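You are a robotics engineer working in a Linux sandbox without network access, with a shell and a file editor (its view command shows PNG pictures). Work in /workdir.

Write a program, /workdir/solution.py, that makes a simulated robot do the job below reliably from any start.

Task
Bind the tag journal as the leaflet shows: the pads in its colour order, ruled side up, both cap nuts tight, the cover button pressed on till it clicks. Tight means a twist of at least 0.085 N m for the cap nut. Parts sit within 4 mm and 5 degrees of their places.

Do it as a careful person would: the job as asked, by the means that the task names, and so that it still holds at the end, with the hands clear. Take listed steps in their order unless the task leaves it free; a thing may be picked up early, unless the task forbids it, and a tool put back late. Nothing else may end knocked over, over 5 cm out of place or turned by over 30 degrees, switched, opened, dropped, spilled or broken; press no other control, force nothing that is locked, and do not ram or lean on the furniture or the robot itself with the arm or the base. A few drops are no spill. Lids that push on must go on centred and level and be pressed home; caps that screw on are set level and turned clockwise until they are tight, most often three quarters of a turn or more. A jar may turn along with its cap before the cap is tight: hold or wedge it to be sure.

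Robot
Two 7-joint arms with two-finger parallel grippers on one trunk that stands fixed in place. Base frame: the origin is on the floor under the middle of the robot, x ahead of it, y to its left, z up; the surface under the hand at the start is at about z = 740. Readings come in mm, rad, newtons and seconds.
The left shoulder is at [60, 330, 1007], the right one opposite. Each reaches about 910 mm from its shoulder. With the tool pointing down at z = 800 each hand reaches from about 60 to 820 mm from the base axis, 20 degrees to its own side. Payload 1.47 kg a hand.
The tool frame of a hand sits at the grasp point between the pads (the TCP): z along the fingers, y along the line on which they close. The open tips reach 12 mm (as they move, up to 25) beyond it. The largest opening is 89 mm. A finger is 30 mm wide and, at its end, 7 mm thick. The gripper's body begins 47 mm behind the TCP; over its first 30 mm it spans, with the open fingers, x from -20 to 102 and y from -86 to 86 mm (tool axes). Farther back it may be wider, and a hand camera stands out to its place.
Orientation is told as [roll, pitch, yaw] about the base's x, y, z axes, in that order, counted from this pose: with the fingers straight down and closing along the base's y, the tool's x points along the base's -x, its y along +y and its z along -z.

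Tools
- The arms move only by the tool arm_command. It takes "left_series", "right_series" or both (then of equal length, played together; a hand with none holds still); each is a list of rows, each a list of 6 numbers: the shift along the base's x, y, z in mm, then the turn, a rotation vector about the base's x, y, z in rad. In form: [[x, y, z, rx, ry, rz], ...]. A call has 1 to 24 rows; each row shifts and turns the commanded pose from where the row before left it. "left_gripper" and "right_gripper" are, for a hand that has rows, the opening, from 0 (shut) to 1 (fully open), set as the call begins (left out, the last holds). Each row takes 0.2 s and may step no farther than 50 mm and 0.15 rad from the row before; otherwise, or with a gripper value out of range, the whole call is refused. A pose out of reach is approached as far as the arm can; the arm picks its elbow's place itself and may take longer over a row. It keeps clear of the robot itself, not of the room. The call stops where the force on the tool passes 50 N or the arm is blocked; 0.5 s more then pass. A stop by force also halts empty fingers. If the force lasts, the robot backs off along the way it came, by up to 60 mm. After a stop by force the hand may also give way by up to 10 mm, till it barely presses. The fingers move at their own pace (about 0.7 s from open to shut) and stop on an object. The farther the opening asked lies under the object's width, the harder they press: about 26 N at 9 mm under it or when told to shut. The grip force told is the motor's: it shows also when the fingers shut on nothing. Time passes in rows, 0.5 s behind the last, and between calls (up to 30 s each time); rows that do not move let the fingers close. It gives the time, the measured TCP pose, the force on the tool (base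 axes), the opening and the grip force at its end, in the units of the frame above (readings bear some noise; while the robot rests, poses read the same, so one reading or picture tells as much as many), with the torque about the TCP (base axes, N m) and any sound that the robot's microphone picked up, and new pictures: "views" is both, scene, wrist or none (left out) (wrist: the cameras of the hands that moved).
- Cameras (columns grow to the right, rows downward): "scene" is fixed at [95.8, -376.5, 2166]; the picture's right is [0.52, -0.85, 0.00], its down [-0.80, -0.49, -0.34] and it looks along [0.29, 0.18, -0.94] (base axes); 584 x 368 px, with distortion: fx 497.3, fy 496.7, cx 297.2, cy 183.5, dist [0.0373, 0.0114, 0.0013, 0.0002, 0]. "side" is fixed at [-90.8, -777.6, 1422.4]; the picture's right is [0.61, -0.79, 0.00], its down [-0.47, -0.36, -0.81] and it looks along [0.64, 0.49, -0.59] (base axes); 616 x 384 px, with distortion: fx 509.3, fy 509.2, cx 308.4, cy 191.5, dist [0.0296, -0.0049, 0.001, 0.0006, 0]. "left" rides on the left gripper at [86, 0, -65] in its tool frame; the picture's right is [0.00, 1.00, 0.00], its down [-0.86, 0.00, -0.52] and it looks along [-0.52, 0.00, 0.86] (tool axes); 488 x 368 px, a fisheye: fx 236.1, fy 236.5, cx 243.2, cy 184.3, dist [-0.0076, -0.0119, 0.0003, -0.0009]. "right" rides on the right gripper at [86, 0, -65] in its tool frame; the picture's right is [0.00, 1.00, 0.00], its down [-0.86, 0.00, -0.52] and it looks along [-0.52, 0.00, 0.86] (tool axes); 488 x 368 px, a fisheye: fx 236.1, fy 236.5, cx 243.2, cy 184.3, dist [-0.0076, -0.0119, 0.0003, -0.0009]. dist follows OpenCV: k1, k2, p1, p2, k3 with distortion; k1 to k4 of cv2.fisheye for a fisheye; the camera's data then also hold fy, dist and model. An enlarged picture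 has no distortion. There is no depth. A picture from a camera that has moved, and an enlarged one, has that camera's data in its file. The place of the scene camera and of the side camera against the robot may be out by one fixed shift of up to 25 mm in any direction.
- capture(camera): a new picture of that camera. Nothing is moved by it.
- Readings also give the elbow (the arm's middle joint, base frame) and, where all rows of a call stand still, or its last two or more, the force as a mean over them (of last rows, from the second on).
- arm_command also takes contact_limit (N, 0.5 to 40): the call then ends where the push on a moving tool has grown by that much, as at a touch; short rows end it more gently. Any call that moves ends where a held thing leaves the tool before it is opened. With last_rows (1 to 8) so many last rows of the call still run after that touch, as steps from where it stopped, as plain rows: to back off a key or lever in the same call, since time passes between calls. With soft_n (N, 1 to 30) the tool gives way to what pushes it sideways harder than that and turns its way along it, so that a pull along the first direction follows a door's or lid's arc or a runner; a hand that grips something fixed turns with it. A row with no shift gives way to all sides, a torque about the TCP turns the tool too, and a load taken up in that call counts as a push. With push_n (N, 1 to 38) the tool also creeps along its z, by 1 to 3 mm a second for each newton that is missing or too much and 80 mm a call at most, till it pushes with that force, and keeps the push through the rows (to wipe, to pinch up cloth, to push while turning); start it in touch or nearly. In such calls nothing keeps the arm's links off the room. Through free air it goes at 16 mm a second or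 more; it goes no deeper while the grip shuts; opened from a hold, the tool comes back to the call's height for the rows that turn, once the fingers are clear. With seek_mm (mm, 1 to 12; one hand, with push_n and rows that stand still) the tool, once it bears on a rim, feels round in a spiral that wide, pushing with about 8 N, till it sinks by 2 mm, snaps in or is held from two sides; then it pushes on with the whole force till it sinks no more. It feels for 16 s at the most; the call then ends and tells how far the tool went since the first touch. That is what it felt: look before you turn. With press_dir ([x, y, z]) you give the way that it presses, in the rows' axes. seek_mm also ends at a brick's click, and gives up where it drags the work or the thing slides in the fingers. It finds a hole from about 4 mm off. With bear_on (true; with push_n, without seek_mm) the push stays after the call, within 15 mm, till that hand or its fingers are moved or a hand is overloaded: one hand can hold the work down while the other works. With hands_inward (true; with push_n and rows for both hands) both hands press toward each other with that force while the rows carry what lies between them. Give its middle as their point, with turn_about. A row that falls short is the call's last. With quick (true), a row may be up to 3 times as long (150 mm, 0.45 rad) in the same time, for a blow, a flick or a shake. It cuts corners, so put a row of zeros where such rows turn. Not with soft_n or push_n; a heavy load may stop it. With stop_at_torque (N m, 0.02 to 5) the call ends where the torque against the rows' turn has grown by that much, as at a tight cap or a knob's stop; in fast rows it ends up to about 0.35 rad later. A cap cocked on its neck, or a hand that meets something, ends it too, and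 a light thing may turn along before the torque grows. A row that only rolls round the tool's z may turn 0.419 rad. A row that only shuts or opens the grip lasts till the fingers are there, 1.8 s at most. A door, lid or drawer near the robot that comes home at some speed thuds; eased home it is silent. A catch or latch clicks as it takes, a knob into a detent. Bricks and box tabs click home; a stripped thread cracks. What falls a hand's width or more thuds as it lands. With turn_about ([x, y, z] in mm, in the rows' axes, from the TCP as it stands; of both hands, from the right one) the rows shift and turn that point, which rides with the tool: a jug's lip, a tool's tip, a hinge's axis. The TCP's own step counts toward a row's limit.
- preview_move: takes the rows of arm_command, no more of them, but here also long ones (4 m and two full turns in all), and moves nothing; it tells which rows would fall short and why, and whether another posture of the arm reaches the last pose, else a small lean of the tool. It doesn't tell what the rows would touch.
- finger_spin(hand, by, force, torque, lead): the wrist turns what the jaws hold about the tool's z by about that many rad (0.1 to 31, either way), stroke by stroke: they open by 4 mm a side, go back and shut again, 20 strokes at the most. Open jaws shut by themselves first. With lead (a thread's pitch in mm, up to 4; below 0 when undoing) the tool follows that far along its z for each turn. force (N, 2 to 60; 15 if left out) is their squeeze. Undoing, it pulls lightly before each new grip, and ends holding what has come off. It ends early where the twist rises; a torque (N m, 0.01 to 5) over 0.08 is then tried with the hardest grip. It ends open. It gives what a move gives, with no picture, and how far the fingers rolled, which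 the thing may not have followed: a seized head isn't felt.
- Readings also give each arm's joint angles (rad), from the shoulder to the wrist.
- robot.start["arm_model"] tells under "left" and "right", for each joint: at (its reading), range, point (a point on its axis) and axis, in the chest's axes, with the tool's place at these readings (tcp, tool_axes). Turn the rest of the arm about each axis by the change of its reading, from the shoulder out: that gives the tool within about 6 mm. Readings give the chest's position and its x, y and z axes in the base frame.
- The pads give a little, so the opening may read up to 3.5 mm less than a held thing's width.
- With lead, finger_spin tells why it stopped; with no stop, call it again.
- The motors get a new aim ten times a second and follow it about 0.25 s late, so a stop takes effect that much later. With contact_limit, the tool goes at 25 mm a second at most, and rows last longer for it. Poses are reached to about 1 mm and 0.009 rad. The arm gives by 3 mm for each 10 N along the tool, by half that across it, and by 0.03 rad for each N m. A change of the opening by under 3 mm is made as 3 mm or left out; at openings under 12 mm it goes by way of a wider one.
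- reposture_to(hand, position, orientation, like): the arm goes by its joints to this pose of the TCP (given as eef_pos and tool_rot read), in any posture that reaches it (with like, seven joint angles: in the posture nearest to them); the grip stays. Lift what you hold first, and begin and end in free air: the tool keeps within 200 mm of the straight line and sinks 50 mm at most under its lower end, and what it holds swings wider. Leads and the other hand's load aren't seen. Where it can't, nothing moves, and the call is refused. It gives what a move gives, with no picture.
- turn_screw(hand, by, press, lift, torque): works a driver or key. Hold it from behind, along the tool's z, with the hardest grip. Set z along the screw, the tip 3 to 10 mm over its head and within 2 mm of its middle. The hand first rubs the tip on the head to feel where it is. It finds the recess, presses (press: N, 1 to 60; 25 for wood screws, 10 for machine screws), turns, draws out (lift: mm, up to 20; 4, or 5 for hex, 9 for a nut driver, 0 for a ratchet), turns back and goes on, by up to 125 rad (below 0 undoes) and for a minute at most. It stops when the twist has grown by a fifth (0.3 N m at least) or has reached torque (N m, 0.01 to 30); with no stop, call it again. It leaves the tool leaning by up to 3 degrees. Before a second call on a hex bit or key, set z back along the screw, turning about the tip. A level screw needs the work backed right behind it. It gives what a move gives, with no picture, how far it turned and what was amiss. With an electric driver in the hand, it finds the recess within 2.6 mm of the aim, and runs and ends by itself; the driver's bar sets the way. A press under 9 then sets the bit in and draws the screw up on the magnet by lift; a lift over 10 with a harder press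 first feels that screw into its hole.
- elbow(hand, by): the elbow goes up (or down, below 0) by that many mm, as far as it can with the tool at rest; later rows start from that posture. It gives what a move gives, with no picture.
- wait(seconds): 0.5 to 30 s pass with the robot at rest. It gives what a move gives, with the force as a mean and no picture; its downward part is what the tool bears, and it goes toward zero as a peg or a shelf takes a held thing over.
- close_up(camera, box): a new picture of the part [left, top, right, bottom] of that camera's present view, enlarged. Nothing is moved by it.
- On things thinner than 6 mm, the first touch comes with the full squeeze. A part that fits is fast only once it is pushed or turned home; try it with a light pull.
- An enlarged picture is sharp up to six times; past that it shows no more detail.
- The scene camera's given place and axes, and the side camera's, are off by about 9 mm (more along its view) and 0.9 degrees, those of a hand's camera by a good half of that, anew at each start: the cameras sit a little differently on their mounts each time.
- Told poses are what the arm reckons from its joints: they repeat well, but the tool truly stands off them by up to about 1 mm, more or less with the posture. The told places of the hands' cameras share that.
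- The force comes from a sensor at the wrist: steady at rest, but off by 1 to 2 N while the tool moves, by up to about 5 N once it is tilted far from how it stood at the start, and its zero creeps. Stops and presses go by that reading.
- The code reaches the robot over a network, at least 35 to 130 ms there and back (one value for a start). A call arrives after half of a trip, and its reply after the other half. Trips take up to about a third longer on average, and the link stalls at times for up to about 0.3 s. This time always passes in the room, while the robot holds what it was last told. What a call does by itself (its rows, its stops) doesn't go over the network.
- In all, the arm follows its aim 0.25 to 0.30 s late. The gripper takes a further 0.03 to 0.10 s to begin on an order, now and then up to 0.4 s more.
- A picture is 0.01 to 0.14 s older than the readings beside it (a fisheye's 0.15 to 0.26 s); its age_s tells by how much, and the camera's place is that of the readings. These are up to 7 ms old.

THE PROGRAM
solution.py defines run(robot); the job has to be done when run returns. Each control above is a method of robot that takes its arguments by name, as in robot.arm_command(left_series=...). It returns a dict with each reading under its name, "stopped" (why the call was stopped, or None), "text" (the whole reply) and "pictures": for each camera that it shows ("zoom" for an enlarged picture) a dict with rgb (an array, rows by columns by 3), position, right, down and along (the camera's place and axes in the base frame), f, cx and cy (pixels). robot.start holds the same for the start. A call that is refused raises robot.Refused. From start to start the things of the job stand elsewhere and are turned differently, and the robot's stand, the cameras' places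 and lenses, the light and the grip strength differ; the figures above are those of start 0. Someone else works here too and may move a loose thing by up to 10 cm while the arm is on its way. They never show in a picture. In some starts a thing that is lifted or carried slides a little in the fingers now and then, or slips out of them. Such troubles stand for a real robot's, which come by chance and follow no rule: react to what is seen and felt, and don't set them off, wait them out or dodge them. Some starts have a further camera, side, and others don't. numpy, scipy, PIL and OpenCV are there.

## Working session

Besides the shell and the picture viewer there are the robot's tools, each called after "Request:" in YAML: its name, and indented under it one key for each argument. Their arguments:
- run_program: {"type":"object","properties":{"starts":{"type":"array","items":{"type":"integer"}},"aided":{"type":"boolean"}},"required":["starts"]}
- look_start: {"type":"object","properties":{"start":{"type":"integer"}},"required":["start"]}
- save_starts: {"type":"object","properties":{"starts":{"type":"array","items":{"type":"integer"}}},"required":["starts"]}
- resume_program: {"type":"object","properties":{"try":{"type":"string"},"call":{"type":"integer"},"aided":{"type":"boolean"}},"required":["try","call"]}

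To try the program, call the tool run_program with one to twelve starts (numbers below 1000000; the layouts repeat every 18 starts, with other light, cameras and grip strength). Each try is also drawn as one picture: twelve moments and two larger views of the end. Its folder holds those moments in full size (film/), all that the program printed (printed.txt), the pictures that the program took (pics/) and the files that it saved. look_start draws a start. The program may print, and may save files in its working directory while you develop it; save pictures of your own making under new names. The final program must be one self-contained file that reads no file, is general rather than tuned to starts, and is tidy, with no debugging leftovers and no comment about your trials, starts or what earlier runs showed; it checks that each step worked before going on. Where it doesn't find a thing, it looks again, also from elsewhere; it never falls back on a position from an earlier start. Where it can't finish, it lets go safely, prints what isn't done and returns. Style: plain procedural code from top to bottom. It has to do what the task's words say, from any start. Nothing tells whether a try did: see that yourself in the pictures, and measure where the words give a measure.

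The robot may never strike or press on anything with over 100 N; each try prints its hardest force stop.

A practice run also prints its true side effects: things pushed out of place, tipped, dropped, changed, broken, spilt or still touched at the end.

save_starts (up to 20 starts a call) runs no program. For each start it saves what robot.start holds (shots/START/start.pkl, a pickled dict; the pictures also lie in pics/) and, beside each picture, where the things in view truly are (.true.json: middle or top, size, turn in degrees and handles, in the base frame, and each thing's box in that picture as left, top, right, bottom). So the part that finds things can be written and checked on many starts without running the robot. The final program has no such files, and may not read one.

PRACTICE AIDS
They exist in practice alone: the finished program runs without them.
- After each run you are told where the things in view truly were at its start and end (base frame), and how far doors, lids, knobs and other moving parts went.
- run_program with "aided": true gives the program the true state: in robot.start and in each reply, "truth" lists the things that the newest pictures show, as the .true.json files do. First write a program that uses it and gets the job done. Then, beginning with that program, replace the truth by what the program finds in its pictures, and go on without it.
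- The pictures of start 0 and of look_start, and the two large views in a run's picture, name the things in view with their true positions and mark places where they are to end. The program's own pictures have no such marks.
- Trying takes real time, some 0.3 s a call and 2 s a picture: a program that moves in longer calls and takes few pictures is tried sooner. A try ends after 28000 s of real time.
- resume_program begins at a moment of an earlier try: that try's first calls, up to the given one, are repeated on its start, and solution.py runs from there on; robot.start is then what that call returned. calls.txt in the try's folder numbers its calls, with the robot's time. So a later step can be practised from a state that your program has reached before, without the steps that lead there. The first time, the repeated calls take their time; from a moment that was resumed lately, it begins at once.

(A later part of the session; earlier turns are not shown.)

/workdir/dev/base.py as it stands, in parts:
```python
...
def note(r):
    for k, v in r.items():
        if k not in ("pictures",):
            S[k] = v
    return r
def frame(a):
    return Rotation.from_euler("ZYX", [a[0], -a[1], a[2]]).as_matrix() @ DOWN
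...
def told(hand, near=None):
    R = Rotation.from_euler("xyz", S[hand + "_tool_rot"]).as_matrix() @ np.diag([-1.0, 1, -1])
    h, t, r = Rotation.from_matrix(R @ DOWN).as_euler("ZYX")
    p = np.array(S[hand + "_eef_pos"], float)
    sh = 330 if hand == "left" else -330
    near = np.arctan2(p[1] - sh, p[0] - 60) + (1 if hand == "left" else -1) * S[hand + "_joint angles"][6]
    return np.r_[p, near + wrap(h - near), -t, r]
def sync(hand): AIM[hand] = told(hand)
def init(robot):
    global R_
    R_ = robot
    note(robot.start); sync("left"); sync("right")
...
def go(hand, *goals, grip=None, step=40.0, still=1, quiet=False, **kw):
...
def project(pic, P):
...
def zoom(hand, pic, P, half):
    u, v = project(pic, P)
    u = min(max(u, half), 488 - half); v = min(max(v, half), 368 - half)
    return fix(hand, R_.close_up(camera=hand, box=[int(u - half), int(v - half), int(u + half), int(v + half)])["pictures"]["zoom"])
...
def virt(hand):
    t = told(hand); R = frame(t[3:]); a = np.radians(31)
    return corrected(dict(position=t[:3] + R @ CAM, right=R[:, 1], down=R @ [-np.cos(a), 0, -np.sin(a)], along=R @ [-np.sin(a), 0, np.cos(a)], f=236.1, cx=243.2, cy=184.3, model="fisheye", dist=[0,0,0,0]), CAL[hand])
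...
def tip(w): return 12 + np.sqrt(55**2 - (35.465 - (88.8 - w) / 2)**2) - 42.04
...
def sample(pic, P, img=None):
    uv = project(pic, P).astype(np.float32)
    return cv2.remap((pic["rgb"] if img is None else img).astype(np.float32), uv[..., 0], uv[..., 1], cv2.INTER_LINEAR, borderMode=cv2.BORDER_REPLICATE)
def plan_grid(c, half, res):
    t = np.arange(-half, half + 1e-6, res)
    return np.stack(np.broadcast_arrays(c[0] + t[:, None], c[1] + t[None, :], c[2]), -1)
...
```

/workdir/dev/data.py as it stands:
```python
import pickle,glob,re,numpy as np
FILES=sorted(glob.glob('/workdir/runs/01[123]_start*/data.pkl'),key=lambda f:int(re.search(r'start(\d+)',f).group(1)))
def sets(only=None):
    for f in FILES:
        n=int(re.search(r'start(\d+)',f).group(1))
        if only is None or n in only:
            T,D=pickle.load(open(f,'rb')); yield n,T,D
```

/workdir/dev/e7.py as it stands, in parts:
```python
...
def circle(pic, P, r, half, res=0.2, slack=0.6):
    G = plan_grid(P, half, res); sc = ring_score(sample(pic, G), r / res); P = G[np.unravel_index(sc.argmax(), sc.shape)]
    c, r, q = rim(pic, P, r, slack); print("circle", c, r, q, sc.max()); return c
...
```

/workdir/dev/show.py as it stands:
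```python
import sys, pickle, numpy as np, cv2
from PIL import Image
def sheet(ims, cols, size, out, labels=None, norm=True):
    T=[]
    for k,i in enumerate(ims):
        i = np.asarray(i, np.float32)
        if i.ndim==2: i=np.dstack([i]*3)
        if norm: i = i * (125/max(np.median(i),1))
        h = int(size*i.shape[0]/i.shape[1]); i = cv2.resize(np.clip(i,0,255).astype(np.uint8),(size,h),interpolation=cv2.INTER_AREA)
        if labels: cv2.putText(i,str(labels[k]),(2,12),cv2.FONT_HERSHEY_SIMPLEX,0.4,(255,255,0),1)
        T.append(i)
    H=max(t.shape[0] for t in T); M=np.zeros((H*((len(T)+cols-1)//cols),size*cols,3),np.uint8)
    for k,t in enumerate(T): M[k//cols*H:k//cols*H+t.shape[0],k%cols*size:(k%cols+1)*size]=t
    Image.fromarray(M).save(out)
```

View /workdir/tmp/m.png

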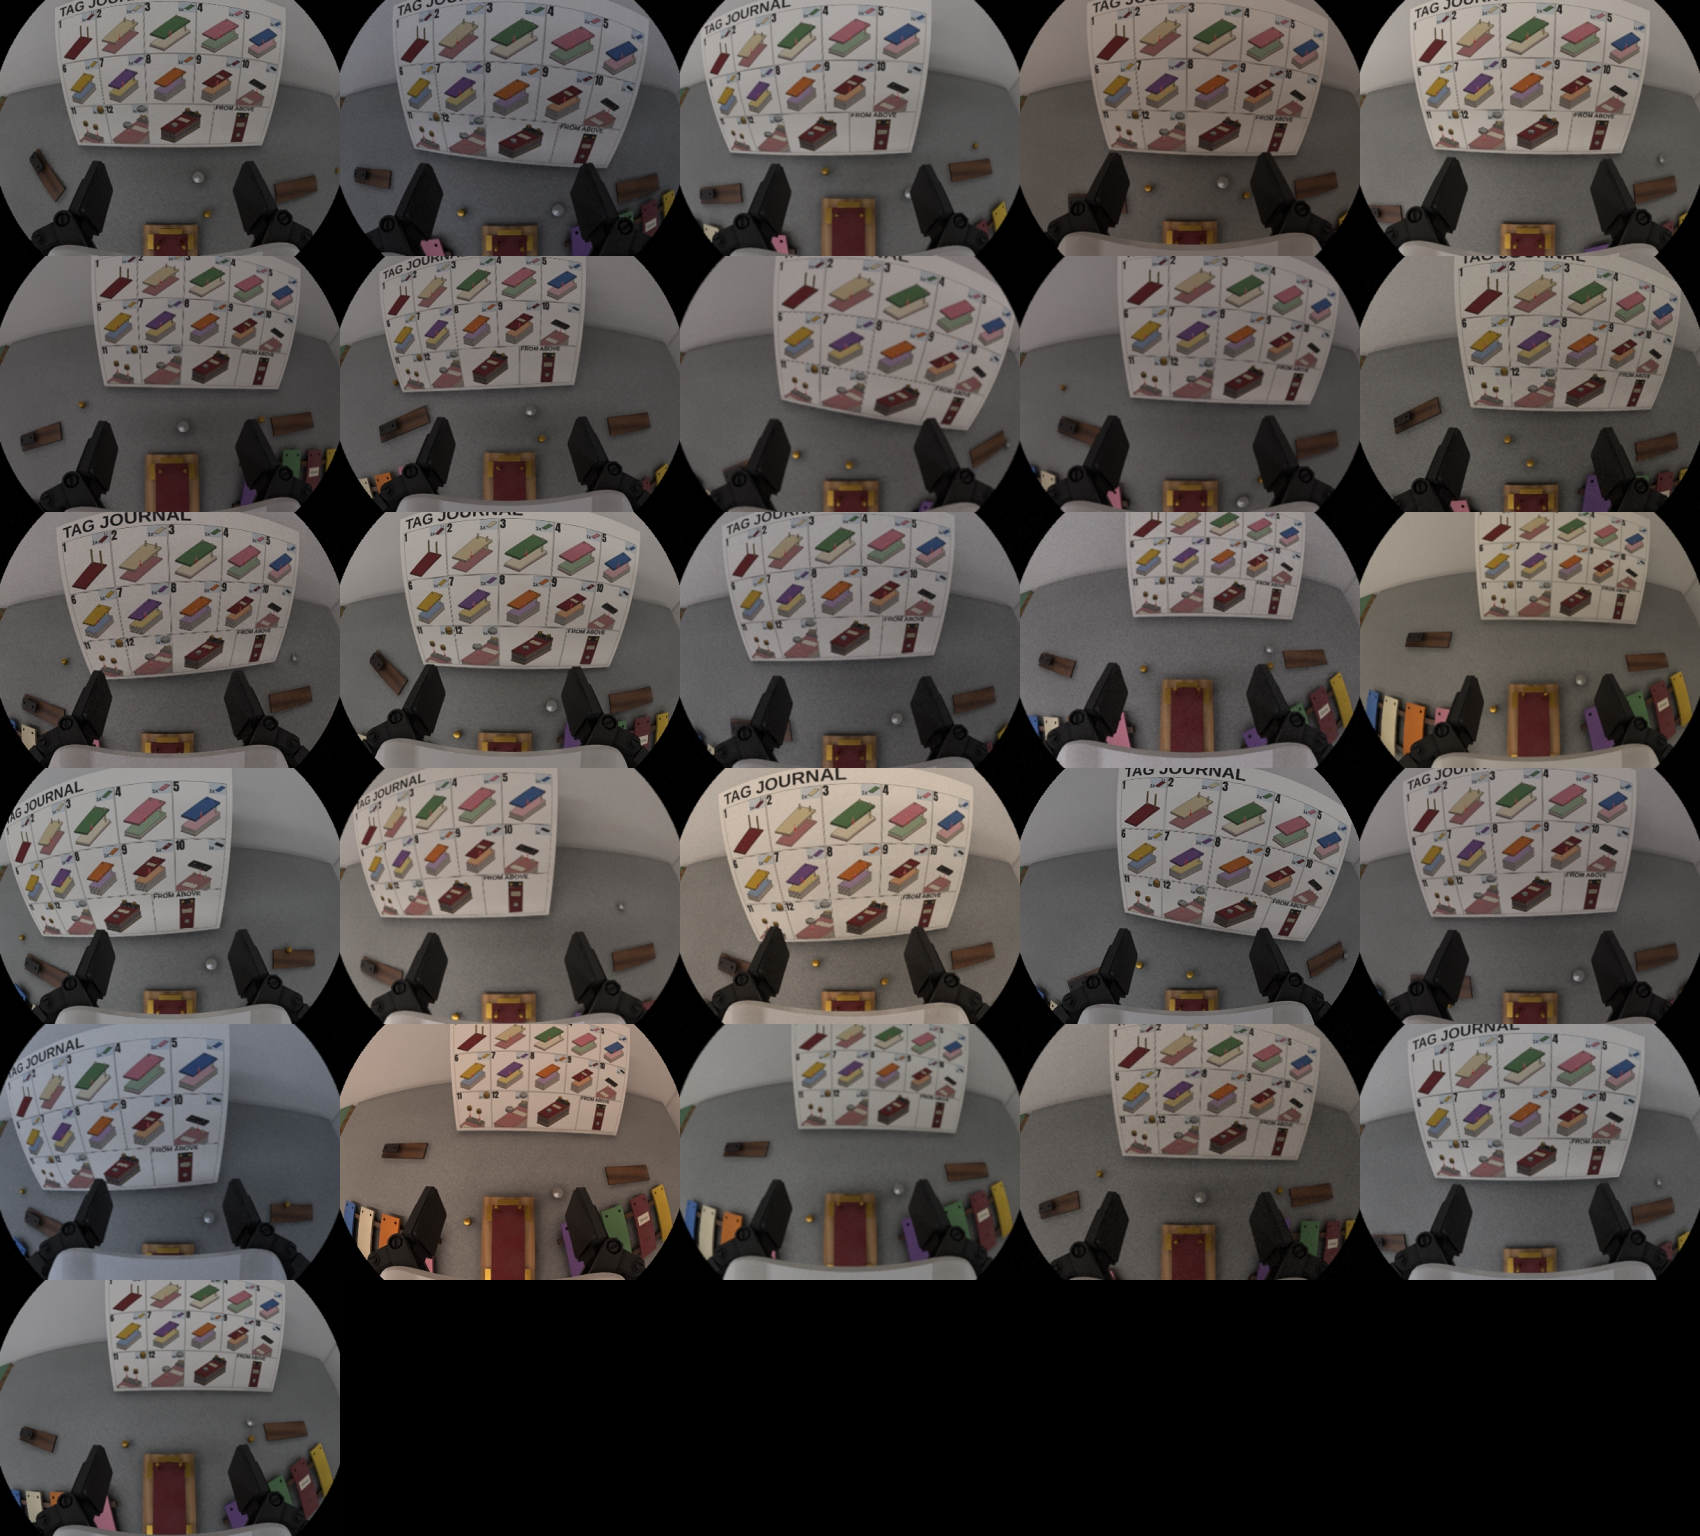

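```bash
cd /workdir/dev && cat > t1.py <<'E'
from data import *
from base import *
np.set_printoptions(suppress=True, linewidth=200, precision=2)
C={}
for n,T,D in sets():
    out=[]
    for d in D:
        p=d['pic']
        if d['tag']!='survey' and 'nut' not in d['tag']: continue
        G=plan_grid([*p['position'][:2],740],200 if d['tag']=='survey' else 40,4)
        uv=project(p,G); ok=(uv[...,1]<(222 if d['tag']=='survey' else 480))&(uv[...,1]>0)
        if ok.sum()<50: continue
        im=sample(p,G); w=np.median(im[ok],0)
        out.append(d['hand'][0]+str(np.r_[w[0]/w[1],w[2]/w[1],w[1]]))
        if d['tag']!='survey': continue
        for k,t in enumerate(T):
            if t['name'] in('paper pad','cover board','back board','binding strip','cap nut','cover button','fittings board'):
                P=np.r_[t['centre'][:2],min(760,t['foot_top_z'][1])]
                if t['name']=='cover board': P[0]-=15
                u,v=project(p,P)
                if v<222 and v>10 and np.linalg.norm(P[:2]-p['position'][:2])<300:
                    if t['name'] in ('cap nut','cover button','binding strip','fittings board'): continue
                    c=np.median(sample(p,plan_grid(P,10,2)).reshape(-1,3),0)
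                    l=np.log(c/w); C.setdefault(k if k<8 and t['name']=='paper pad' else t['name'],[]).append(np.r_[l.mean(),l-l.mean()])
    if n<6: print(n,*out)
for k,v in C.items(): v=np.array(v); print(k,len(v),np.median(v,0),v.std(0),v.min(0),v.max(0))
E
python t1.py
```

```text
0 l[  1.06   1.03 102.93] l[ 1.03  1.   92.29] r[ 0.99  0.96 81.08] r[ 1.01  0.99 73.74] r[ 1.02  1.01 75.56] r[ 1.03  0.99 74.02] r[ 1.04  0.96 67.35] r[ 1.01  0.98 57.18]
1 l[ 1.04  1.06 77.04] l[ 1.    1.02 81.98] r[ 0.98  1.04 73.  ] r[ 0.98  1.05 67.8 ] r[ 1.    1.07 71.94] r[ 1.02  1.05 74.17] r[ 0.99  1.05 75.42] r[ 1.    1.05 69.75] r[ 0.99  1.06 81.15]
2 l[  1.04   1.02 106.59] l[ 1.05  1.   96.5 ] r[ 1.01  0.99 94.17] r[ 1.01  0.99 89.94] r[ 1.07  1.01 96.62] r[ 1.04  0.99 96.07] r[ 1.02  0.99 79.17] r[ 1.01  0.98 89.75] r[ 1.12  0.86 81.  ] r[ 1.04  0.81 78.25]
3 l[ 1.07  0.99 82.75] l[ 1.05  0.96 84.88] r[ 1.08  0.91 79.11] r[ 1.09  0.93 70.15] r[ 1.12  0.95 76.  ] r[ 1.12  0.93 75.13] r[ 1.1   0.93 62.3 ] r[ 1.1   0.92 59.75]
4 l[ 1.09  0.96 82.84] l[ 1.07  0.94 94.22] r[ 1.02  0.9  90.41] r[ 1.04  0.95 85.62] r[ 1.07  0.97 95.33] r[ 1.07  0.95 92.84] r[ 1.05  0.95 93.85] r[ 1.05  0.93 73.27]
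5 l[  1.08   1.01 100.85] l[  1.06   0.99 100.07] r[ 1.03  0.98 76.6 ] r[ 1.04  1.   72.39] r[ 1.08  1.01 70.38] r[ 1.06  0.99 71.71] r[ 1.03  0.99 76.56] r[ 1.05  0.98 64.45]
0 32 [ 0.35  0.08  0.05 -0.13] [0.07 0.01 0.01 0.01] [ 0.26  0.06  0.04 -0.14] [ 0.52  0.1   0.06 -0.11]
2 51 [ 0.19  0.24 -0.18 -0.06] [0.08 0.01 0.01 0.01] [ 0.03  0.22 -0.2  -0.07] [ 0.31  0.25 -0.16 -0.04]
3 27 [-0.22 -0.39 -0.01  0.4 ] [0.05 0.01 0.01 0.01] [-0.3  -0.41 -0.03  0.39] [-0.1  -0.37  0.    0.42]
6 50 [-0.17  0.6   0.09 -0.69] [0.08 0.01 0.01 0.02] [-0.34  0.57  0.07 -0.73] [-0.03  0.63  0.11 -0.66]
1 49 [-0.19 -0.11  0.23 -0.11] [0.08 0.   0.02 0.01] [-0.39 -0.13  0.2  -0.14] [-0.1  -0.11  0.26 -0.09]
4 26 [-0.02  0.45  0.26 -0.71] [0.06 0.01 0.01 0.02] [-0.18  0.43  0.24 -0.77] [ 0.03  0.48  0.29 -0.68]
5 50 [-0.05  0.02 -0.28  0.26] [0.08 0.01 0.01 0.01] [-0.2  -0.   -0.31  0.24] [ 0.05  0.03 -0.25  0.29]
cover board 32 [-0.64  0.49 -0.29 -0.19] [0.07 0.04 0.03 0.01] [-0.82  0.36 -0.31 -0.22] [-0.48  0.53 -0.2  -0.16]
back board 27 [-0.79  0.53 -0.29 -0.24] [0.08 0.04 0.02 0.02] [-0.87  0.43 -0.32 -0.26] [-0.54  0.57 -0.23 -0.18]
```

```bash
cd /workdir && cat > dev/e9.py <<'E'
def run(robot):
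    init(robot); T = robot.start["truth"]; D = []
    np.set_printoptions(suppress=True, linewidth=200)
    note(robot.reposture_to(hand="left", position=[380, 540, 1020], orientation=[0, 0, np.pi], like=[-0.5, -0.3, 0, 2.3, 0, 1.2, -0.5])); sync("left")
    note(robot.reposture_to(hand="right", position=[380, -540, 1020], orientation=[0, 0, np.pi], like=[-0.5, -0.3, 0, 2.3, 0, 1.2, -0.5])); sync("right")
    L = np.array([450, 200, 1040, -1.57, 1.57, 0]); go("left", np.r_[450, 400, 1040, -1.57, 0, 0], L, still=4)
    for w in (34, 70):
        for h in (0, 1.57):
            go("right", [450, -200, 1060, h, 0, 0], grip=w, still=5)
            v = virt("left"); P = told("right")[:3] + [0, 0, 60]
            p = zoom("left", v, P, 90)
            D.append((p, told("right"), w))
    pad = [t for t in T if t["name"] == "paper pad"][5]; a = np.radians(pad["yaw"] + 90)
    go("right", np.r_[pad["centre"][:2], 900, a, 0, 0], np.r_[pad["centre"][:2], 754 + tip(56), a, 0, 0], grip=72)
    go("right", AIM["right"], grip=47)
    go("right", np.r_[pad["centre"][:2], 950, a, 0, 0], [450, -150, 1120, 1.57, 1.3, 0], still=4)
    P = told("right")[:3]; zoom("left", virt("left"), P, 70)
    go("right", np.r_[pad["centre"][:2], 950, a, 0, 0], np.r_[pad["centre"][:2], 755 + tip(56), a, 0, 0]); go("right", AIM["right"], grip=72)
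    for name, w in (("cap nut", 14), ("cover button", 22)):
        t = [t for t in T if t["name"] == name][-1]
        go("right", np.r_[AIM["right"][:2], 900, AIM["right"][3:]], np.r_[t["centre"][:2], 900, 1.2, 0, 0], grip=w + 16)
        go("right", np.r_[t["centre"][:2], 768, 1.2, 0, 0]); go("right", AIM["right"], grip=w - 9)
        go("right", np.r_[t["centre"][:2], 950, 1.2, 0, 0], [450, 0, 1125, 1.57, 1.4, 0], still=4)
        P = told("right")[:3] + frame(told("right")[3:])[:, 2] * 25; zoom("left", virt("left"), P, 30)
        go("right", np.r_[t["centre"][:2], 950, 1.2, 0, 0], np.r_[t["centre"][:2], 769, 1.2, 0, 0]); go("right", AIM["right"], grip=w + 16)
    pickle.dump(D, open("data.pkl", "wb"))
E
cat dev/base.py dev/e9.py > solution.py
```

```text
(no output)
```

Request:
run_program:
  starts: [12]
  aided: true

```text
start 12: the program ran to its end; ended at 82 s after 34 calls; force stops 0; side effects: none; picture: runs/014_start12/film.png
truly, at the start (base frame, mm): paper pad middle [496.0, 114.0, 757.0], turned -102.0 degrees; paper pad middle [478.0, -438.0, 757.0], turned -75.0 degrees; paper pad middle [467.0, -60.0, 757.0], turned -100.0 degrees; paper pad middle [512.0, 200.0, 757.0], turned -102.0 degrees; paper pad middle [525.0, -608.0, 757.0], turned -75.0 degrees; paper pad middle [457.0, -353.0, 757.0], turned -74.0 degrees; paper pad middle [479.0, 27.0, 757.0], turned -102.0 degrees; cover board middle [501.0, -523.0, 758.0], turned -75.0 degrees; binding strip middle [641.0, 20.0, 756.0], turned -81.0 degrees; cap nut middle [615.0, -42.0, 747.0], turned 95.0 degrees; cap nut middle [750.0, -361.0, 747.0], turned -62.0 degrees; cover button middle [686.0, -288.0, 746.0], turned -71.0 degrees; back board middle [565.0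, -200.0, 783.0], turned -90.0 degrees; paper rest middle [486.0, 71.0, 747.0], turned -101.0 degrees; fittings board middle [647.0, -15.0, 747.0], turned -81.0 degrees; paper rest middle [487.0, -481.0, 747.0], turned -75.0 degrees
truly, at the end (base frame, mm): paper pad middle [496.0, 114.0, 757.0], turned -102.0 degrees; paper pad middle [478.0, -438.0, 757.0], turned -75.0 degrees; paper pad middle [467.0, -60.0, 757.0], turned -100.0 degrees; paper pad middle [512.0, 200.0, 757.0], turned -102.0 degrees; paper pad middle [525.0, -608.0, 757.0], turned -75.0 degrees; paper pad middle [458.0, -353.0, 757.0], turned -74.0 degrees; paper pad middle [479.0, 27.0, 757.0], turned -102.0 degrees; cover board middle [501.0, -523.0, 758.0], turned -75.0 degrees; binding strip middle [641.0, 20.0, 756.0], turned -81.0 degrees; cap nut middle [615.0, -42.0, 747.0], turned 95.0 degrees; cap nut middle [749.0, -360.0, 747.0], turned -65.0 degrees; cover button middle [685.0, -288.0, 746.0], turned -69.0 degrees; back board middle [565.0, -200.0, 783.0], turned -90.0 degrees; fittings board middle [697.0, -500.0, 743.0], turned -90.0 degrees; leaflet middle [903.0, -177.0, 873.0], turned -88.0 degrees; paper rest middle [487.0, -481.0, 747.0], turned -75.0 degrees
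] err [-1.    -0.5   -0.95   0.001 -0.002  0.002] F [0.0, -0.1, 0.1] w 72.8 0.1 t 32.4
right at [ 456.1   -353.6    774.9      0.281   -0.003    0.002] err [-0.4   -0.35  -0.175  0.001 -0.002  0.001] F [-0.2, 0.1, 0.2] w 56.0 18.4 t 33.8
right at [ 448.5   -150.3   1119.3      1.571    1.297   -0.006] err [-1.5   -0.3   -0.7    0.001 -0.003 -0.006] F [0.2, -0.1, -0.3] w 56.0 18.2 t 40.6
right at [ 456.4   -353.     776.8      0.278    0.001    0.   ] err [-0.6    0.     0.25  -0.002  0.001  0.   ] F [0.1, -0.1, -0.5] w 56.0 18.4 t 46.9
right at [ 456.4   -353.     776.8      0.278    0.001    0.   ] err [-0.3    0.     0.125 -0.001  0.     0.   ] F [0.2, -0.2, -0.1] w 72.0 0.1 t 48.1
right at [ 750.8   -360.7    900.       1.201    0.002   -0.002] err [ 0.8    0.3    0.     0.001  0.002 -0.002] F [0.2, -0.3, 0.1] w 30.0 0.0 t 51.5
right at [ 749.9   -361.2    767.6      1.201   -0.001    0.004] err [-0.1   -0.2   -0.4    0.001 -0.001  0.004] F [0.1, -0.1, -0.2] w 29.6 0.1 t 53.1
right at [ 750.1   -361.1    767.9      1.201   -0.001    0.002] err [ 0.15   0.     0.1    0.    -0.001  0.   ] F [0.1, -0.1, -0.1] w 13.7 16.2 t 54.5
right at [ 449.9      0.1   1125.2      1.556    1.4      0.016] err [-0.1    0.1    0.2   -0.014  0.     0.016] F [0.3, 0.0, 0.1] w 13.7 16.4 t 59.5
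right at [ 749.3   -361.     768.7      1.198    0.002    0.   ] err [-0.7    0.    -0.3   -0.002  0.002  0.   ] F [0.2, -0.5, 0.1] w 13.7 16.3 t 64.2
right at [ 749.3   -361.     768.9      1.198    0.002    0.   ] err [-0.35   0.     0.05  -0.001  0.001  0.   ] F [0.2, -0.3, 0.2] w 30.0 0.1 t 65.4
right at [ 686.1   -288.7    900.2      1.198    0.002    0.   ] err [ 0.1   -0.7    0.2   -0.002  0.002  0.   ] F [0.1, -0.4, 0.2] w 38.0 0.1 t 67.6
right at [ 685.9   -287.6    767.8      1.206    0.002    0.004] err [-0.1    0.4   -0.2    0.006  0.002  0.004] F [0.0, -0.5, 0.0] w 38.0 0.0 t 69.2
right at [ 685.8   -287.5    767.8      1.206    0.002    0.004] err [-0.15   0.3   -0.1    0.003  0.001  0.002] F [0.3, -0.3, 0.3] w 21.6 22.1 t 70.9
right at [ 449.7     -0.1   1125.2      1.555    1.396    0.014] err [-0.3   -0.1    0.2   -0.015 -0.004  0.014] F [0.2, -0.3, 0.3] w 21.6 21.5 t 75.9
right at [ 685.8   -287.6    768.5      1.201   -0.       0.002] err [-0.2    0.4   -0.5    0.001 -0.     0.002] F [0.1, -0.3, 0.2] w 21.6 21.2 t 80.4
right at [ 686.1   -287.7    768.8      1.201   -0.       0.002] err [ 0.2    0.1    0.05   0.    -0.     0.001] F [0.1, -0.3, 0.2] w 38.0 0.0 t 81.6
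```

```bash
cd /workdir/dev && ls ../runs/014_start12/pics/*.png && cat > t2.py <<'E'
import pickle,glob
from base import *
from show import sheet
from PIL import Image
D=pickle.load(open('../runs/014_start12/data.pkl','rb'))
ims=[]
for p,t,w in D:
    im=np.clip(p['rgb']*1.6,0,255).astype(np.uint8).copy(); R=frame(t[3:])
    side = t[3]<0.5
    for a in range(-120,121,20):
        for z in range(-160,41,20):
            q=[a,0,z] if side else [0,a,z]
            u,v=project(p,t[:3]+R@q); cv2.circle(im,(int(u),int(v)),1,(255,0,0) if a==0 or z==0 else (0,255,0),-1)
    ims.append(im)
fs=sorted(glob.glob('../runs/014_start12/pics/*zoom*.png'))[-3:]
ims+=[np.array(Image.open(f).convert('RGB')) for f in fs]
sheet(ims,4,460,'../tmp/m.png')
E
python t2.py
```

```text
../runs/014_start12/pics/000_left.png
../runs/014_start12/pics/000_right.png
../runs/014_start12/pics/000_scene.png
../runs/014_start12/pics/000_side.png
../runs/014_start12/pics/008_zoom.png
../runs/014_start12/pics/011_zoom.png
../runs/014_start12/pics/013_zoom.png
../runs/014_start12/pics/016_zoom.png
../runs/014_start12/pics/023_zoom.png
../runs/014_start12/pics/034_zoom.png
../runs/014_start12/pics/044_zoom.png
```

View /workdir/tmp/m.png

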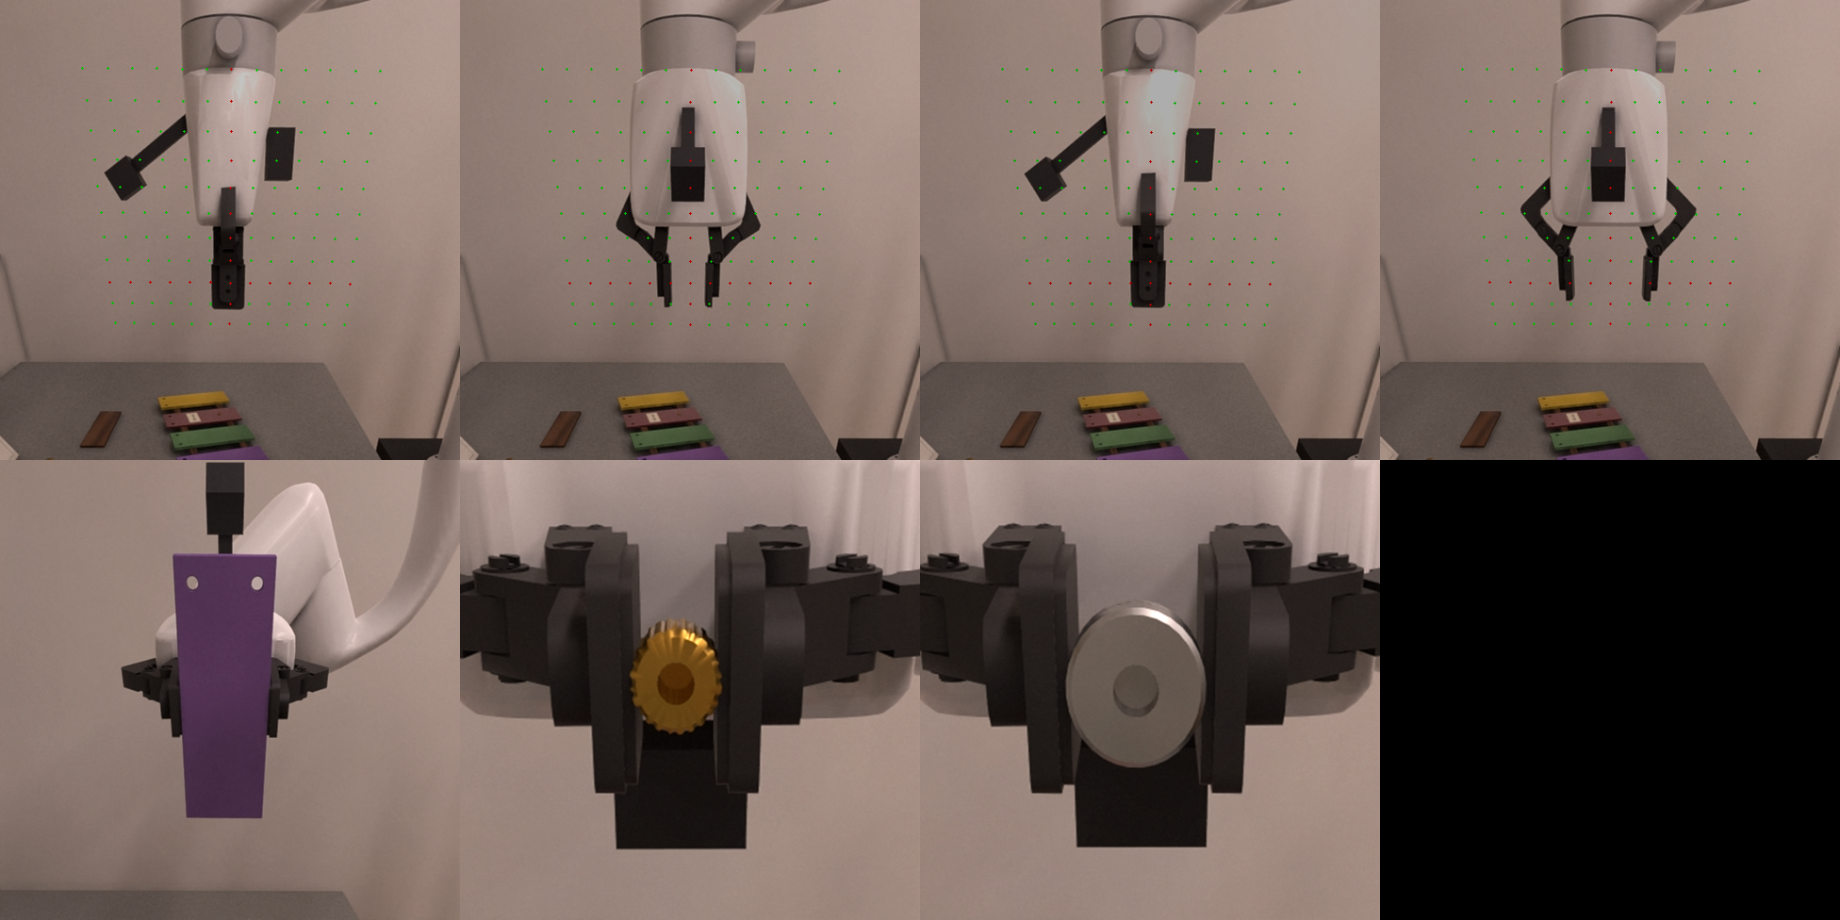

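```bash
cd /workdir
cd dev && python - <<'E'
import pickle,numpy as np
from scipy.spatial.transform import Rotation
np.set_printoptions(suppress=True, precision=2, linewidth=200)
for n in range(18):
    s=pickle.load(open(f'../shots/{n}/start.pkl','rb'))
    p=s['pictures']['right']; R=Rotation.from_euler('xyz',s['right_tool_rot']).as_matrix()@np.diag([-1.,1,-1])
    print(n,s['chest position'],p['rgb'].shape,round(p['f'],1),p['cx'],p['cy'],(p['position']-s['right_eef_pos'])@R,p['along']@R, s['right_eef_pos'], list(s['pictures']))
print([k for k in s])
E
```

```text
0 [-0.1, 0.1, 1007.1] (368, 488, 3) 236.1 243.2 184.3 [ 86.2    0.33 -63.8 ] [-0.52 -0.    0.86] [443.8, -131.4, 1049.0] ['scene', 'right', 'left', 'side']
1 [0.1, -0.1, 1007.2] (368, 488, 3) 236.1 243.2 184.3 [ 86.1   -0.47 -63.1 ] [-0.52 -0.    0.86] [442.0, -137.1, 1046.4] ['scene', 'right', 'left', 'side']
2 [0.0, -0.1, 1006.8] (368, 488, 3) 236.1 243.2 184.3 [ 86.2   0.4 -63.2] [-0.52 -0.    0.86] [488.2, -341.7, 1040.1] ['scene', 'right', 'left', 'side']
3 [-0.1, -0.2, 1006.8] (368, 488, 3) 236.1 243.2 184.3 [ 88.18  -0.12 -62.68] [-0.52  0.    0.86] [425.9, -180.7, 1021.3] ['scene', 'right', 'left', 'side']
4 [0.0, 0.0, 1006.9] (368, 488, 3) 236.1 243.2 184.3 [ 86.7  -0.3 -63.7] [-0.52  0.    0.86] [433.3, -163.2, 1005.4] ['scene', 'right', 'left', 'side']
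5 [-0.0, -0.0, 1006.9] (368, 488, 3) 236.1 243.2 184.3 [ 86.28   0.57 -63.73] [-0.52  0.    0.86] [427.7, -176.6, 1046.4] ['scene', 'right', 'left', 'side']
6 [0.0, -0.1, 1007.0] (368, 488, 3) 236.1 243.2 184.3 [ 86.2   -0.33 -63.5 ] [-0.52 -0.    0.86] [449.2, -110.2, 990.3] ['scene', 'right', 'left', 'side']
7 [0.1, -0.0, 1007.1] (368, 488, 3) 236.1 243.2 184.3 [ 86.7   -0.17 -63.8 ] [-0.52  0.    0.85] [403.7, -227.1, 1092.6] ['scene', 'right', 'left', 'side']
8 [0.0, -0.0, 1006.9] (368, 488, 3) 236.1 243.2 184.3 [ 85.76   0.4  -63.01] [-0.52 -0.    0.86] [388.7, -45.1, 1085.2] ['scene', 'right', 'left', 'side']
9 [-0.2, 0.1, 1007.1] (368, 488, 3) 236.1 243.2 184.3 [ 86.3  -0.2 -63.9] [-0.52 -0.    0.86] [406.9, -221.4, 1085.5] ['scene', 'right', 'left', 'side']
10 [-0.0, -0.1, 1007.0] (368, 488, 3) 236.1 243.2 184.3 [ 85.93  -0.1  -63.13] [-0.52  0.    0.85] [487.2, -82.6, 1040.1] ['scene', 'right', 'left', 'side']
11 [0.0, -0.1, 1007.2] (368, 488, 3) 236.1 243.2 184.3 [ 86.   -0.1 -63.9] [-0.52 -0.    0.86] [435.8, -155.9, 1018.2] ['scene', 'right', 'left', 'side']
12 [-0.1, 0.2, 1006.9] (368, 488, 3) 236.1 243.2 184.3 [ 86.61  -0.64 -63.46] [-0.52  0.    0.86] [433.3, -163.3, 999.6] ['scene', 'right', 'left', 'side']
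13 [-0.1, -0.1, 1006.8] (368, 488, 3) 236.1 243.2 184.3 [ 86.9  -0.2 -63.5] [-0.52  0.    0.86] [438.2, -149.0, 1048.4] ['scene', 'right', 'left', 'side']
14 [0.1, -0.1, 1007.1] (368, 488, 3) 236.1 243.2 184.3 [ 86.73  -0.37 -63.33] [-0.52  0.    0.86] [438.2, -147.7, 1034.7] ['scene', 'right', 'left', 'side']
15 [0.1, 0.1, 1006.9] (368, 488, 3) 236.1 243.2 184.3 [ 86.2  -0.1 -63.9] [-0.52  0.    0.86] [452.7, -95.5, 1027.9] ['scene', 'right', 'left', 'side']
16 [-0.0, -0.1, 1007.0] (368, 488, 3) 236.1 243.2 184.3 [ 85.8   0.  -63. ] [-0.52 -0.    0.86] [378.3, -100.9, 1073.6] ['scene', 'right', 'left', 'side']
17 [0.0, -0.2, 1007.1] (368, 488, 3) 236.1 243.2 184.3 [ 86.57  -0.3  -63.57] [-0.52 -0.    0.86] [423.5, -187.3, 1044.5] ['scene', 'right', 'left', 'side']
['stopped', 'text', 'time_s', 'left_eef_pos', 'left_tool_rot', 'left_wrist_force', 'left_wrist_torque', 'left_width', 'left_grip_force', 'left_joint angles', 'left_elbow', 'right_eef_pos', 'right_tool_rot', 'right_wrist_force', 'right_wrist_torque', 'right_width', 'right_grip_force', 'right_joint angles', 'right_elbow', 'chest position', 'chest axes', 'pictures', 'arm_model']
```

```bash
cd /workdir/dev && cat > vis.py <<'E'
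import cv2
import numpy as np
from scipy.optimize import least_squares, linear_sum_assignment
from scipy.signal import fftconvolve
from scipy.spatial.transform import Rotation

TABLE = 740.0
# length, width, height, depth of the outline under the top, x of the holes
SIZES = {
    "pad": (147, 56, 6), "cover": (150, 58, 4), "strip": (24, 58, 5),
    "nut": (14, 14, 14), "button": (22, 22, 12)}
HOLES = {"pad": 61.0, "cover": 62.0, "strip": 0.0}
WHITE = {}

def wrap(angle):
    return (angle + np.pi) % (2 * np.pi) - np.pi

def axes(pose):
    return Rotation.from_euler("ZYX", [pose[3], -pose[4], pose[5]]).as_matrix()

def place(pose, points):
    return pose[:3] + np.asarray(points, float) @ axes(pose).T

def local(pose, points):
    return (np.asarray(points, float) - pose[:3]) @ axes(pose)

def project(pic, points):
    x, y, z = np.moveaxis((points - pic["position"]) @ pic["axes"], -1, 0)
    if pic.get("model") == "fisheye":
        radius = np.hypot(x, y) + 1e-9
        angle = np.arctan2(radius, z)
        scale = angle * np.polyval([*pic["dist"][::-1], 1], angle ** 2) / radius
    else:
        scale = 1 / np.maximum(z, 1e-3)
    return np.stack([pic["cx"] + pic["f"] * x * scale, pic["cy"] + pic.get("fy", pic["f"]) * y * scale], -1)

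def sample(pic, points):
    uv = project(pic, points).astype(np.float32)
    return cv2.remap(pic["rgb"], uv[..., 0], uv[..., 1], cv2.INTER_LINEAR, borderMode=cv2.BORDER_REPLICATE)

def in_view(pic, points):
    u, v = np.moveaxis(project(pic, points), -1, 0)
    rows, columns = pic["rgb"].shape[:2]
    seen = (u > 2) & (v > 2) & (u < columns - 3) & (v < rows - 3)
    if pic.get("model") == "fisheye":
        u, v = u - pic["cx"], v - pic["cy"]
        seen &= (np.hypot(u, v) < 0.95 * pic["f"]) & ((v < 36) | (np.abs(u) < 75) & (v < 110))
    return seen

def grid(centre, half, step):
    ticks = np.arange(-half, half + 1e-6, step)
    return np.stack(np.broadcast_arrays(centre[0] + ticks[:, None], centre[1] + ticks[None, :], centre[2]), -1)

def tint(rgb):
    level = np.log(rgb + 2)
    return level - level.mean(-1, keepdims=True)

def circle(x, y, radius, count):
    angle = np.linspace(0, 2 * np.pi, count, endpoint=False)
    normal = np.stack([np.cos(angle), np.sin(angle), 0 * angle], 1)
    return np.c_[[x, y, 0] + radius * normal, normal]

def rectangle(length, width, gap):
    xs = np.arange(-length / 2 + 2, length / 2 - 1.9, gap)
    ys = np.arange(-width / 2 + 2, width / 2 - 1.9, gap)
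    return np.array([[x, s * width / 2, 0, 0, s, 0] for s in (-1, 1) for x in xs]
                    + [[s * length / 2, y, 0, s, 0, 0] for s in (-1, 1) for y in ys], float)

def edge_field(image):
    image = cv2.GaussianBlur(np.sqrt(image + 4), (0, 0), 1.0)
    gx, gy = np.gradient(image, axis=(0, 1))
    strength = (gx ** 2 + gy ** 2).sum(-1)
    return ((gx + 1j * gy) ** 2).sum(-1) / (strength + 8 * np.median(strength[strength > 0]))

def matches(pic, line, centre, half, step, headings, least):
    """Poses at which the outline lies on edges of the picture, best first."""
    points = grid(centre, half, step)
    field = (edge_field(sample(pic, points)) * in_view(pic, points)).astype(np.complex64)
    size = int(np.hypot(*line[:, :2].T).max() / step) + 2
    scores = []
    for heading in headings:
        turn = np.exp(1j * heading)
        spot = size - np.round((line[:, :2] @ [1, 1j] * turn / step).view(float)).astype(int)
        kernel = np.zeros((2 * size + 1,) * 2, np.complex64)
        np.add.at(kernel, (spot[::2], spot[1::2]), (line[:, 3:5] @ [1, 1j] * turn) ** -2)
        scores.append(fftconvolve(field, kernel, "same").real / len(line))
    best, which, found = np.max(scores, 0), np.argmax(scores, 0), []
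    while best.max() > least and len(found) < 20:
        at = np.unravel_index(best.argmax(), best.shape)
        found.append((np.r_[points[at], headings[which[at]], 0, 0], best[at]))
        best[np.linalg.norm(points - points[at], axis=-1) < max(12, 0.5 * size * step)] = 0
    return found
E
cat > util.py <<'E'
from data import *
import vis
from vis import *
np.set_printoptions(suppress=True, linewidth=220, precision=2)
def prep(D):
    W={}
    for d in D:
        p=d['pic']; A=np.stack([p['right'],p['down'],p['along']],1); u,_,vt=np.linalg.svd(A); p['axes']=u@vt; p['rgb']=p['rgb'].astype(np.float32); p['hand']=d['hand']
        if d['hand'] not in W:
            G=grid([*p['position'][:2],740],300,4); w=np.median(sample(p,G)[in_view(p,G)],0); W[d['hand']]=w/w.mean()
        p['rgb']/=W[d['hand']].astype(np.float32)
    return D
def near(T,P):
    t=min([t for t in T],key=lambda t:np.hypot(*(np.array(t['centre'][:2])-P[:2])))
    return t['name'],np.hypot(*(np.array(t['centre'][:2])-P[:2])),t
E
cat > t3.py <<'E'
from util import *
import time
good=[];bad=[]
for n,T,D in sets():
    prep(D); seen={}; t0=time.time()
    for d in D:
        if d['tag']!='survey': continue
        p=d['pic']
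        for pose,s in matches(p,rectangle(147,56,2),[*p['position'][:2],758],330,2.0,np.radians(np.arange(0,180,4)),0.4):
            nm,dist,t=near(T,pose)
            c=np.median(tint(sample(p,place(pose,grid([0,0,0],20,2)*[3,1,1]))).reshape(-1,3),0)
            if dist<25 and nm in('paper pad','cover board','back board'): seen[T.index(t)]=max(seen.get(T.index(t),0),s)
            else: bad.append((round(float(s),2),n,nm,round(dist),c))
    print(n,len(seen),np.array(sorted(seen.values())),round(time.time()-t0,1))
bad.sort(key=lambda b:-b[0])
for b in bad[:25]: print(b)
E
python t3.py
```

```text
0 9 [0.76 0.79 0.81 0.85 0.88 0.91 0.91 0.92 0.95] 1.1
1 9 [0.72 0.75 0.76 0.79 0.8  0.87 0.89 0.92 0.94] 1.0
2 9 [0.73 0.82 0.85 0.86 0.87 0.93 0.93 0.94 0.95] 1.1
3 9 [0.8  0.84 0.85 0.87 0.87 0.92 0.93 0.95 0.95] 1.1
4 9 [0.84 0.85 0.88 0.88 0.9  0.93 0.93 0.96 0.97] 1.0
5 9 [0.66 0.68 0.7  0.78 0.88 0.9  0.93 0.94 0.97] 1.1
6 9 [0.76 0.78 0.8  0.85 0.86 0.9  0.93 0.94 0.96] 1.1
7 9 [0.75 0.79 0.82 0.83 0.86 0.9  0.92 0.92 0.93] 1.0
8 9 [0.79 0.82 0.83 0.84 0.9  0.92 0.92 0.93 0.96] 1.1
9 9 [0.76 0.77 0.77 0.81 0.85 0.9  0.91 0.91 0.92] 1.0
10 9 [0.74 0.76 0.77 0.84 0.88 0.89 0.91 0.92 0.95] 1.0
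11 9 [0.8  0.83 0.83 0.88 0.89 0.92 0.94 0.95 0.97] 1.1
12 9 [0.75 0.8  0.82 0.87 0.89 0.9  0.92 0.94 0.97] 1.0
13 9 [0.62 0.63 0.75 0.8  0.81 0.89 0.9  0.92 0.96] 1.0
14 9 [0.56 0.64 0.76 0.79 0.8  0.81 0.9  0.91 0.92] 1.0
15 9 [0.8  0.81 0.82 0.84 0.88 0.9  0.91 0.93 0.95] 1.0
16 9 [0.76 0.78 0.84 0.89 0.9  0.92 0.92 0.93 0.96] 1.0
17 9 [0.77 0.8  0.8  0.85 0.87 0.89 0.91 0.93 0.94] 1.1
25 9 [0.74 0.75 0.81 0.85 0.89 0.91 0.91 0.92 0.95] 1.0
30 9 [0.84 0.84 0.86 0.87 0.88 0.88 0.92 0.94 0.95] 1.1
33 9 [0.73 0.74 0.75 0.85 0.87 0.88 0.89 0.92 0.96] 1.1
50 9 [0.57 0.62 0.71 0.77 0.8  0.83 0.83 0.91 0.93] 1.1
68 9 [0.55 0.59 0.7  0.76 0.77 0.85 0.89 0.9  0.91] 1.1
77 9 [0.58 0.59 0.61 0.67 0.86 0.89 0.89 0.92 0.97] 1.0
94 9 [0.78 0.81 0.83 0.87 0.88 0.9  0.92 0.93 0.95] 1.1
103 9 [0.78 0.78 0.81 0.89 0.91 0.92 0.93 0.94 0.96] 1.0
(0.78, 50, 'fittings board', 7, array([ 0.26, -0.01, -0.24], dtype=float32))
(0.74, 4, 'fittings board', 8, array([ 0.23, -0.01, -0.21], dtype=float32))
(0.74, 94, 'fittings board', 6, array([ 0.23, -0.02, -0.2 ], dtype=float32))
(0.72, 103, 'fittings board', 8, array([ 0.22, -0.02, -0.19], dtype=float32))
(0.71, 68, 'fittings board', 7, array([ 0.24, -0.01, -0.21], dtype=float32))
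(0.7, 14, 'fittings board', 32, array([ 0.25, -0.02, -0.22], dtype=float32))
(0.69, 14, 'fittings board', 10, array([ 0.25, -0.01, -0.23], dtype=float32))
(0.68, 5, 'fittings board', 4, array([ 0.17, -0.01, -0.16], dtype=float32))
(0.68, 16, 'fittings board', 7, array([ 0.16, -0.01, -0.14], dtype=float32))
(0.67, 11, 'fittings board', 2, array([ 0.24, -0.01, -0.22], dtype=float32))
(0.66, 1, 'fittings board', 4, array([ 0.2 , -0.02, -0.17], dtype=float32))
(0.66, 50, 'paper pad', 355, array([ 0.21,  0.02, -0.24], dtype=float32))
(0.66, 68, 'paper pad', 353, array([ 0.2 ,  0.02, -0.22], dtype=float32))
(0.66, 94, 'fittings board', 7, array([ 0.15, -0.02, -0.12], dtype=float32))
(0.66, 103, 'fittings board', 20, array([ 0.28, -0.03, -0.25], dtype=float32))
(0.65, 2, 'fittings board', 9, array([ 0.27, -0.03, -0.24], dtype=float32))
(0.65, 12, 'fittings board', 8, array([ 0.28, -0.01, -0.27], dtype=float32))
(0.65, 15, 'fittings board', 7, array([ 0.23, -0.04, -0.19], dtype=float32))
(0.65, 103, 'fittings board', 15, array([ 0.26, -0.03, -0.22], dtype=float32))
(0.64, 3, 'fittings board', 6, array([ 0.24, -0.03, -0.21], dtype=float32))
(0.64, 4, 'fittings board', 5, array([ 0.14, -0.01, -0.12], dtype=float32))
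(0.64, 13, 'paper pad', 283, array([ 0.21,  0.03, -0.23], dtype=float32))
(0.63, 14, 'paper pad', 353, array([ 0.2 ,  0.02, -0.22], dtype=float32))
(0.63, 68, 'fittings board', 7, array([ 0.26, -0.03, -0.24], dtype=float32))
(0.63, 77, 'fittings board', 6, array([ 0.19, -0.02, -0.16], dtype=float32))
```

```bash
cd /workdir/dev && cat >> vis.py <<'E'

def outline(kind, gap=2.0):
    length, width, height = SIZES[kind]
    if kind not in HOLES:
        return circle(0, 0, width / 2, 60)
    holes = [circle(HOLES[kind], y, 3.25, 24) * [1, 1, 1, -1, -1, -1] for y in (-18, 18)]
    return np.vstack([rectangle(length, width, gap), *holes])

def remounted(pic, error):
    return dict(pic, position=pic["position"] + pic["axes"] @ error[:3],
                axes=pic["axes"] @ Rotation.from_rotvec(error[3:]).as_matrix())

def trace(pic, line, pose, depth, slack):
    """Sight lines to the strongest edge near each point of an outline, and how exact each is."""
    eye = local(pose, pic["position"]) - line[:, :3]
    pixel = np.linalg.norm(eye, axis=1).mean() / pic["f"]
    wall = np.maximum((eye * line[:, 3:]).sum(1), 0) / eye[:, 2] * depth
    offsets = np.linspace(-1, 1, 61) * (slack + 3 * pixel)
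    points = place(pose, line[:, None, :3] + line[:, None, 3:] * offsets[:, None])
    profile = cv2.GaussianBlur(np.sqrt(sample(pic, points) + 4), (0, 0),
                               sigmaX=0.8 * pixel / (offsets[1] - offsets[0]), sigmaY=0.8)
    strongest = np.linalg.norm(np.gradient(profile, axis=1), axis=2).argmax(1)
    edge = points[np.arange(len(line)), strongest]
    doubt = np.where(in_view(pic, edge) & (strongest % 60 > 0), np.hypot(0.5 * pixel + 0.05, 0.4 * wall), np.inf)
    return (edge - pic["position"]) @ pic["axes"], doubt

def fit(pics, line, pose, spread, depth, slack, mount_spread=(0,) * 6):
    """Lay an outline on the edges in the pictures. Gives pose, points that agree and camera error."""
    spread = np.r_[spread, 0.15, mount_spread]
    free = spread > 0
    first = np.r_[pose, np.zeros(7)]
    state = first.copy()

    def misfit(change):
        state[free] = first[free] + change * spread[free]
        gaps = []
        for pic, (sight, doubt) in zip(pics, traces):
            pic = remounted(pic, state[7:])
            eye, sight = local(state, pic["position"]), sight @ pic["axes"].T @ axes(state)
            hit = eye - sight * eye[2] / sight[:, 2:]
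            gaps.append((((hit - line[:, :3]) * line[:, 3:]).sum(1) - state[6]) / doubt)
        return np.concatenate([*gaps, 2 * change])

    change = np.zeros(free.sum())
    for reach, soft in ((slack, 4), (slack / 2, 2), (slack / 6, 1)):
        traces = [trace(remounted(pic, state[7:]), line, state, depth, reach) for pic in pics]
        change = least_squares(misfit, change, loss="cauchy", f_scale=soft).x
        gaps = misfit(change)[:-len(change)]
    agree = (np.abs(gaps) < 1.5) & np.isfinite(np.concatenate([doubt for _, doubt in traces]))
    fit.grow = state[6]
    return state[:6], agree.reshape(len(pics), -1), state[7:]
E
cat > t4.py <<'E'
from util import *
import time
for n,T,D in sets():
    prep(D); t0=time.time()
    for H in('left','right'):
        cal=[d for d in D if d['tag']=='cal' and d['hand']==H]; t=cal[0]['thing']; a=np.radians(t['yaw']+90)
        pics=[d['pic'] for d in cal]; line=outline('pad'); own=[]
        for p in pics:
            m=matches(p,line,[*t['centre'][:2],760],110,1.2,a+np.radians([-4,0,4]),0.3)[0]
            q,ag,_=fit([p],line,m[0],[5,5,10,.1,.03,.03],6,4); own.append(q)
        print(n,H,np.array(own)[:,2],np.array(own)[:,3]-a,ag.mean(),fit.grow)
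    if n>3: break
E
python t4.py
```

```text
0 left [750.78 751.38 750.86 750.8 ] [0. 0. 0. 0.] 0.9512195121951219 -0.03034540430866864
0 right [763.09 762.91 763.05 763.57] [-0. -0. -0. -0.] 0.9512195121951219 -0.034314196639647326
1 left [753.33 752.09 750.46 771.63] [0.02 0.02 0.02 0.02] 0.959349593495935 0.17439238954171177
1 right [757.42 754.94 754.42 770.22] [ 0.    0.   -0.01  0.  ] 0.983739837398374 0.05612662035598869
2 left [752.65 752.37 752.74 752.39] [-0. -0. -0. -0.] 0.9552845528455285 -0.009905080481441062
2 right [762.45 762.88 762.76 763.57] [-0.01 -0.01 -0.01 -0.01] 0.943089430894309 0.024664550062306244
3 left [757.99 758.29 758.53 758.41] [0. 0. 0. 0.] 0.9471544715447154 -0.026660421609089716
3 right [760.56 760.42 760.82 760.9 ] [0. 0. 0. 0.] 0.9390243902439024 0.030056983545908838
4 left [760.89 760.92 760.66 760.6 ] [0.01 0.01 0.01 0.01] 0.959349593495935 0.03453934596898094
4 right [764.87 764.5  764.9  765.08] [-0.01 -0.01 -0.01 -0.01] 0.943089430894309 -0.0022204359064409806
```

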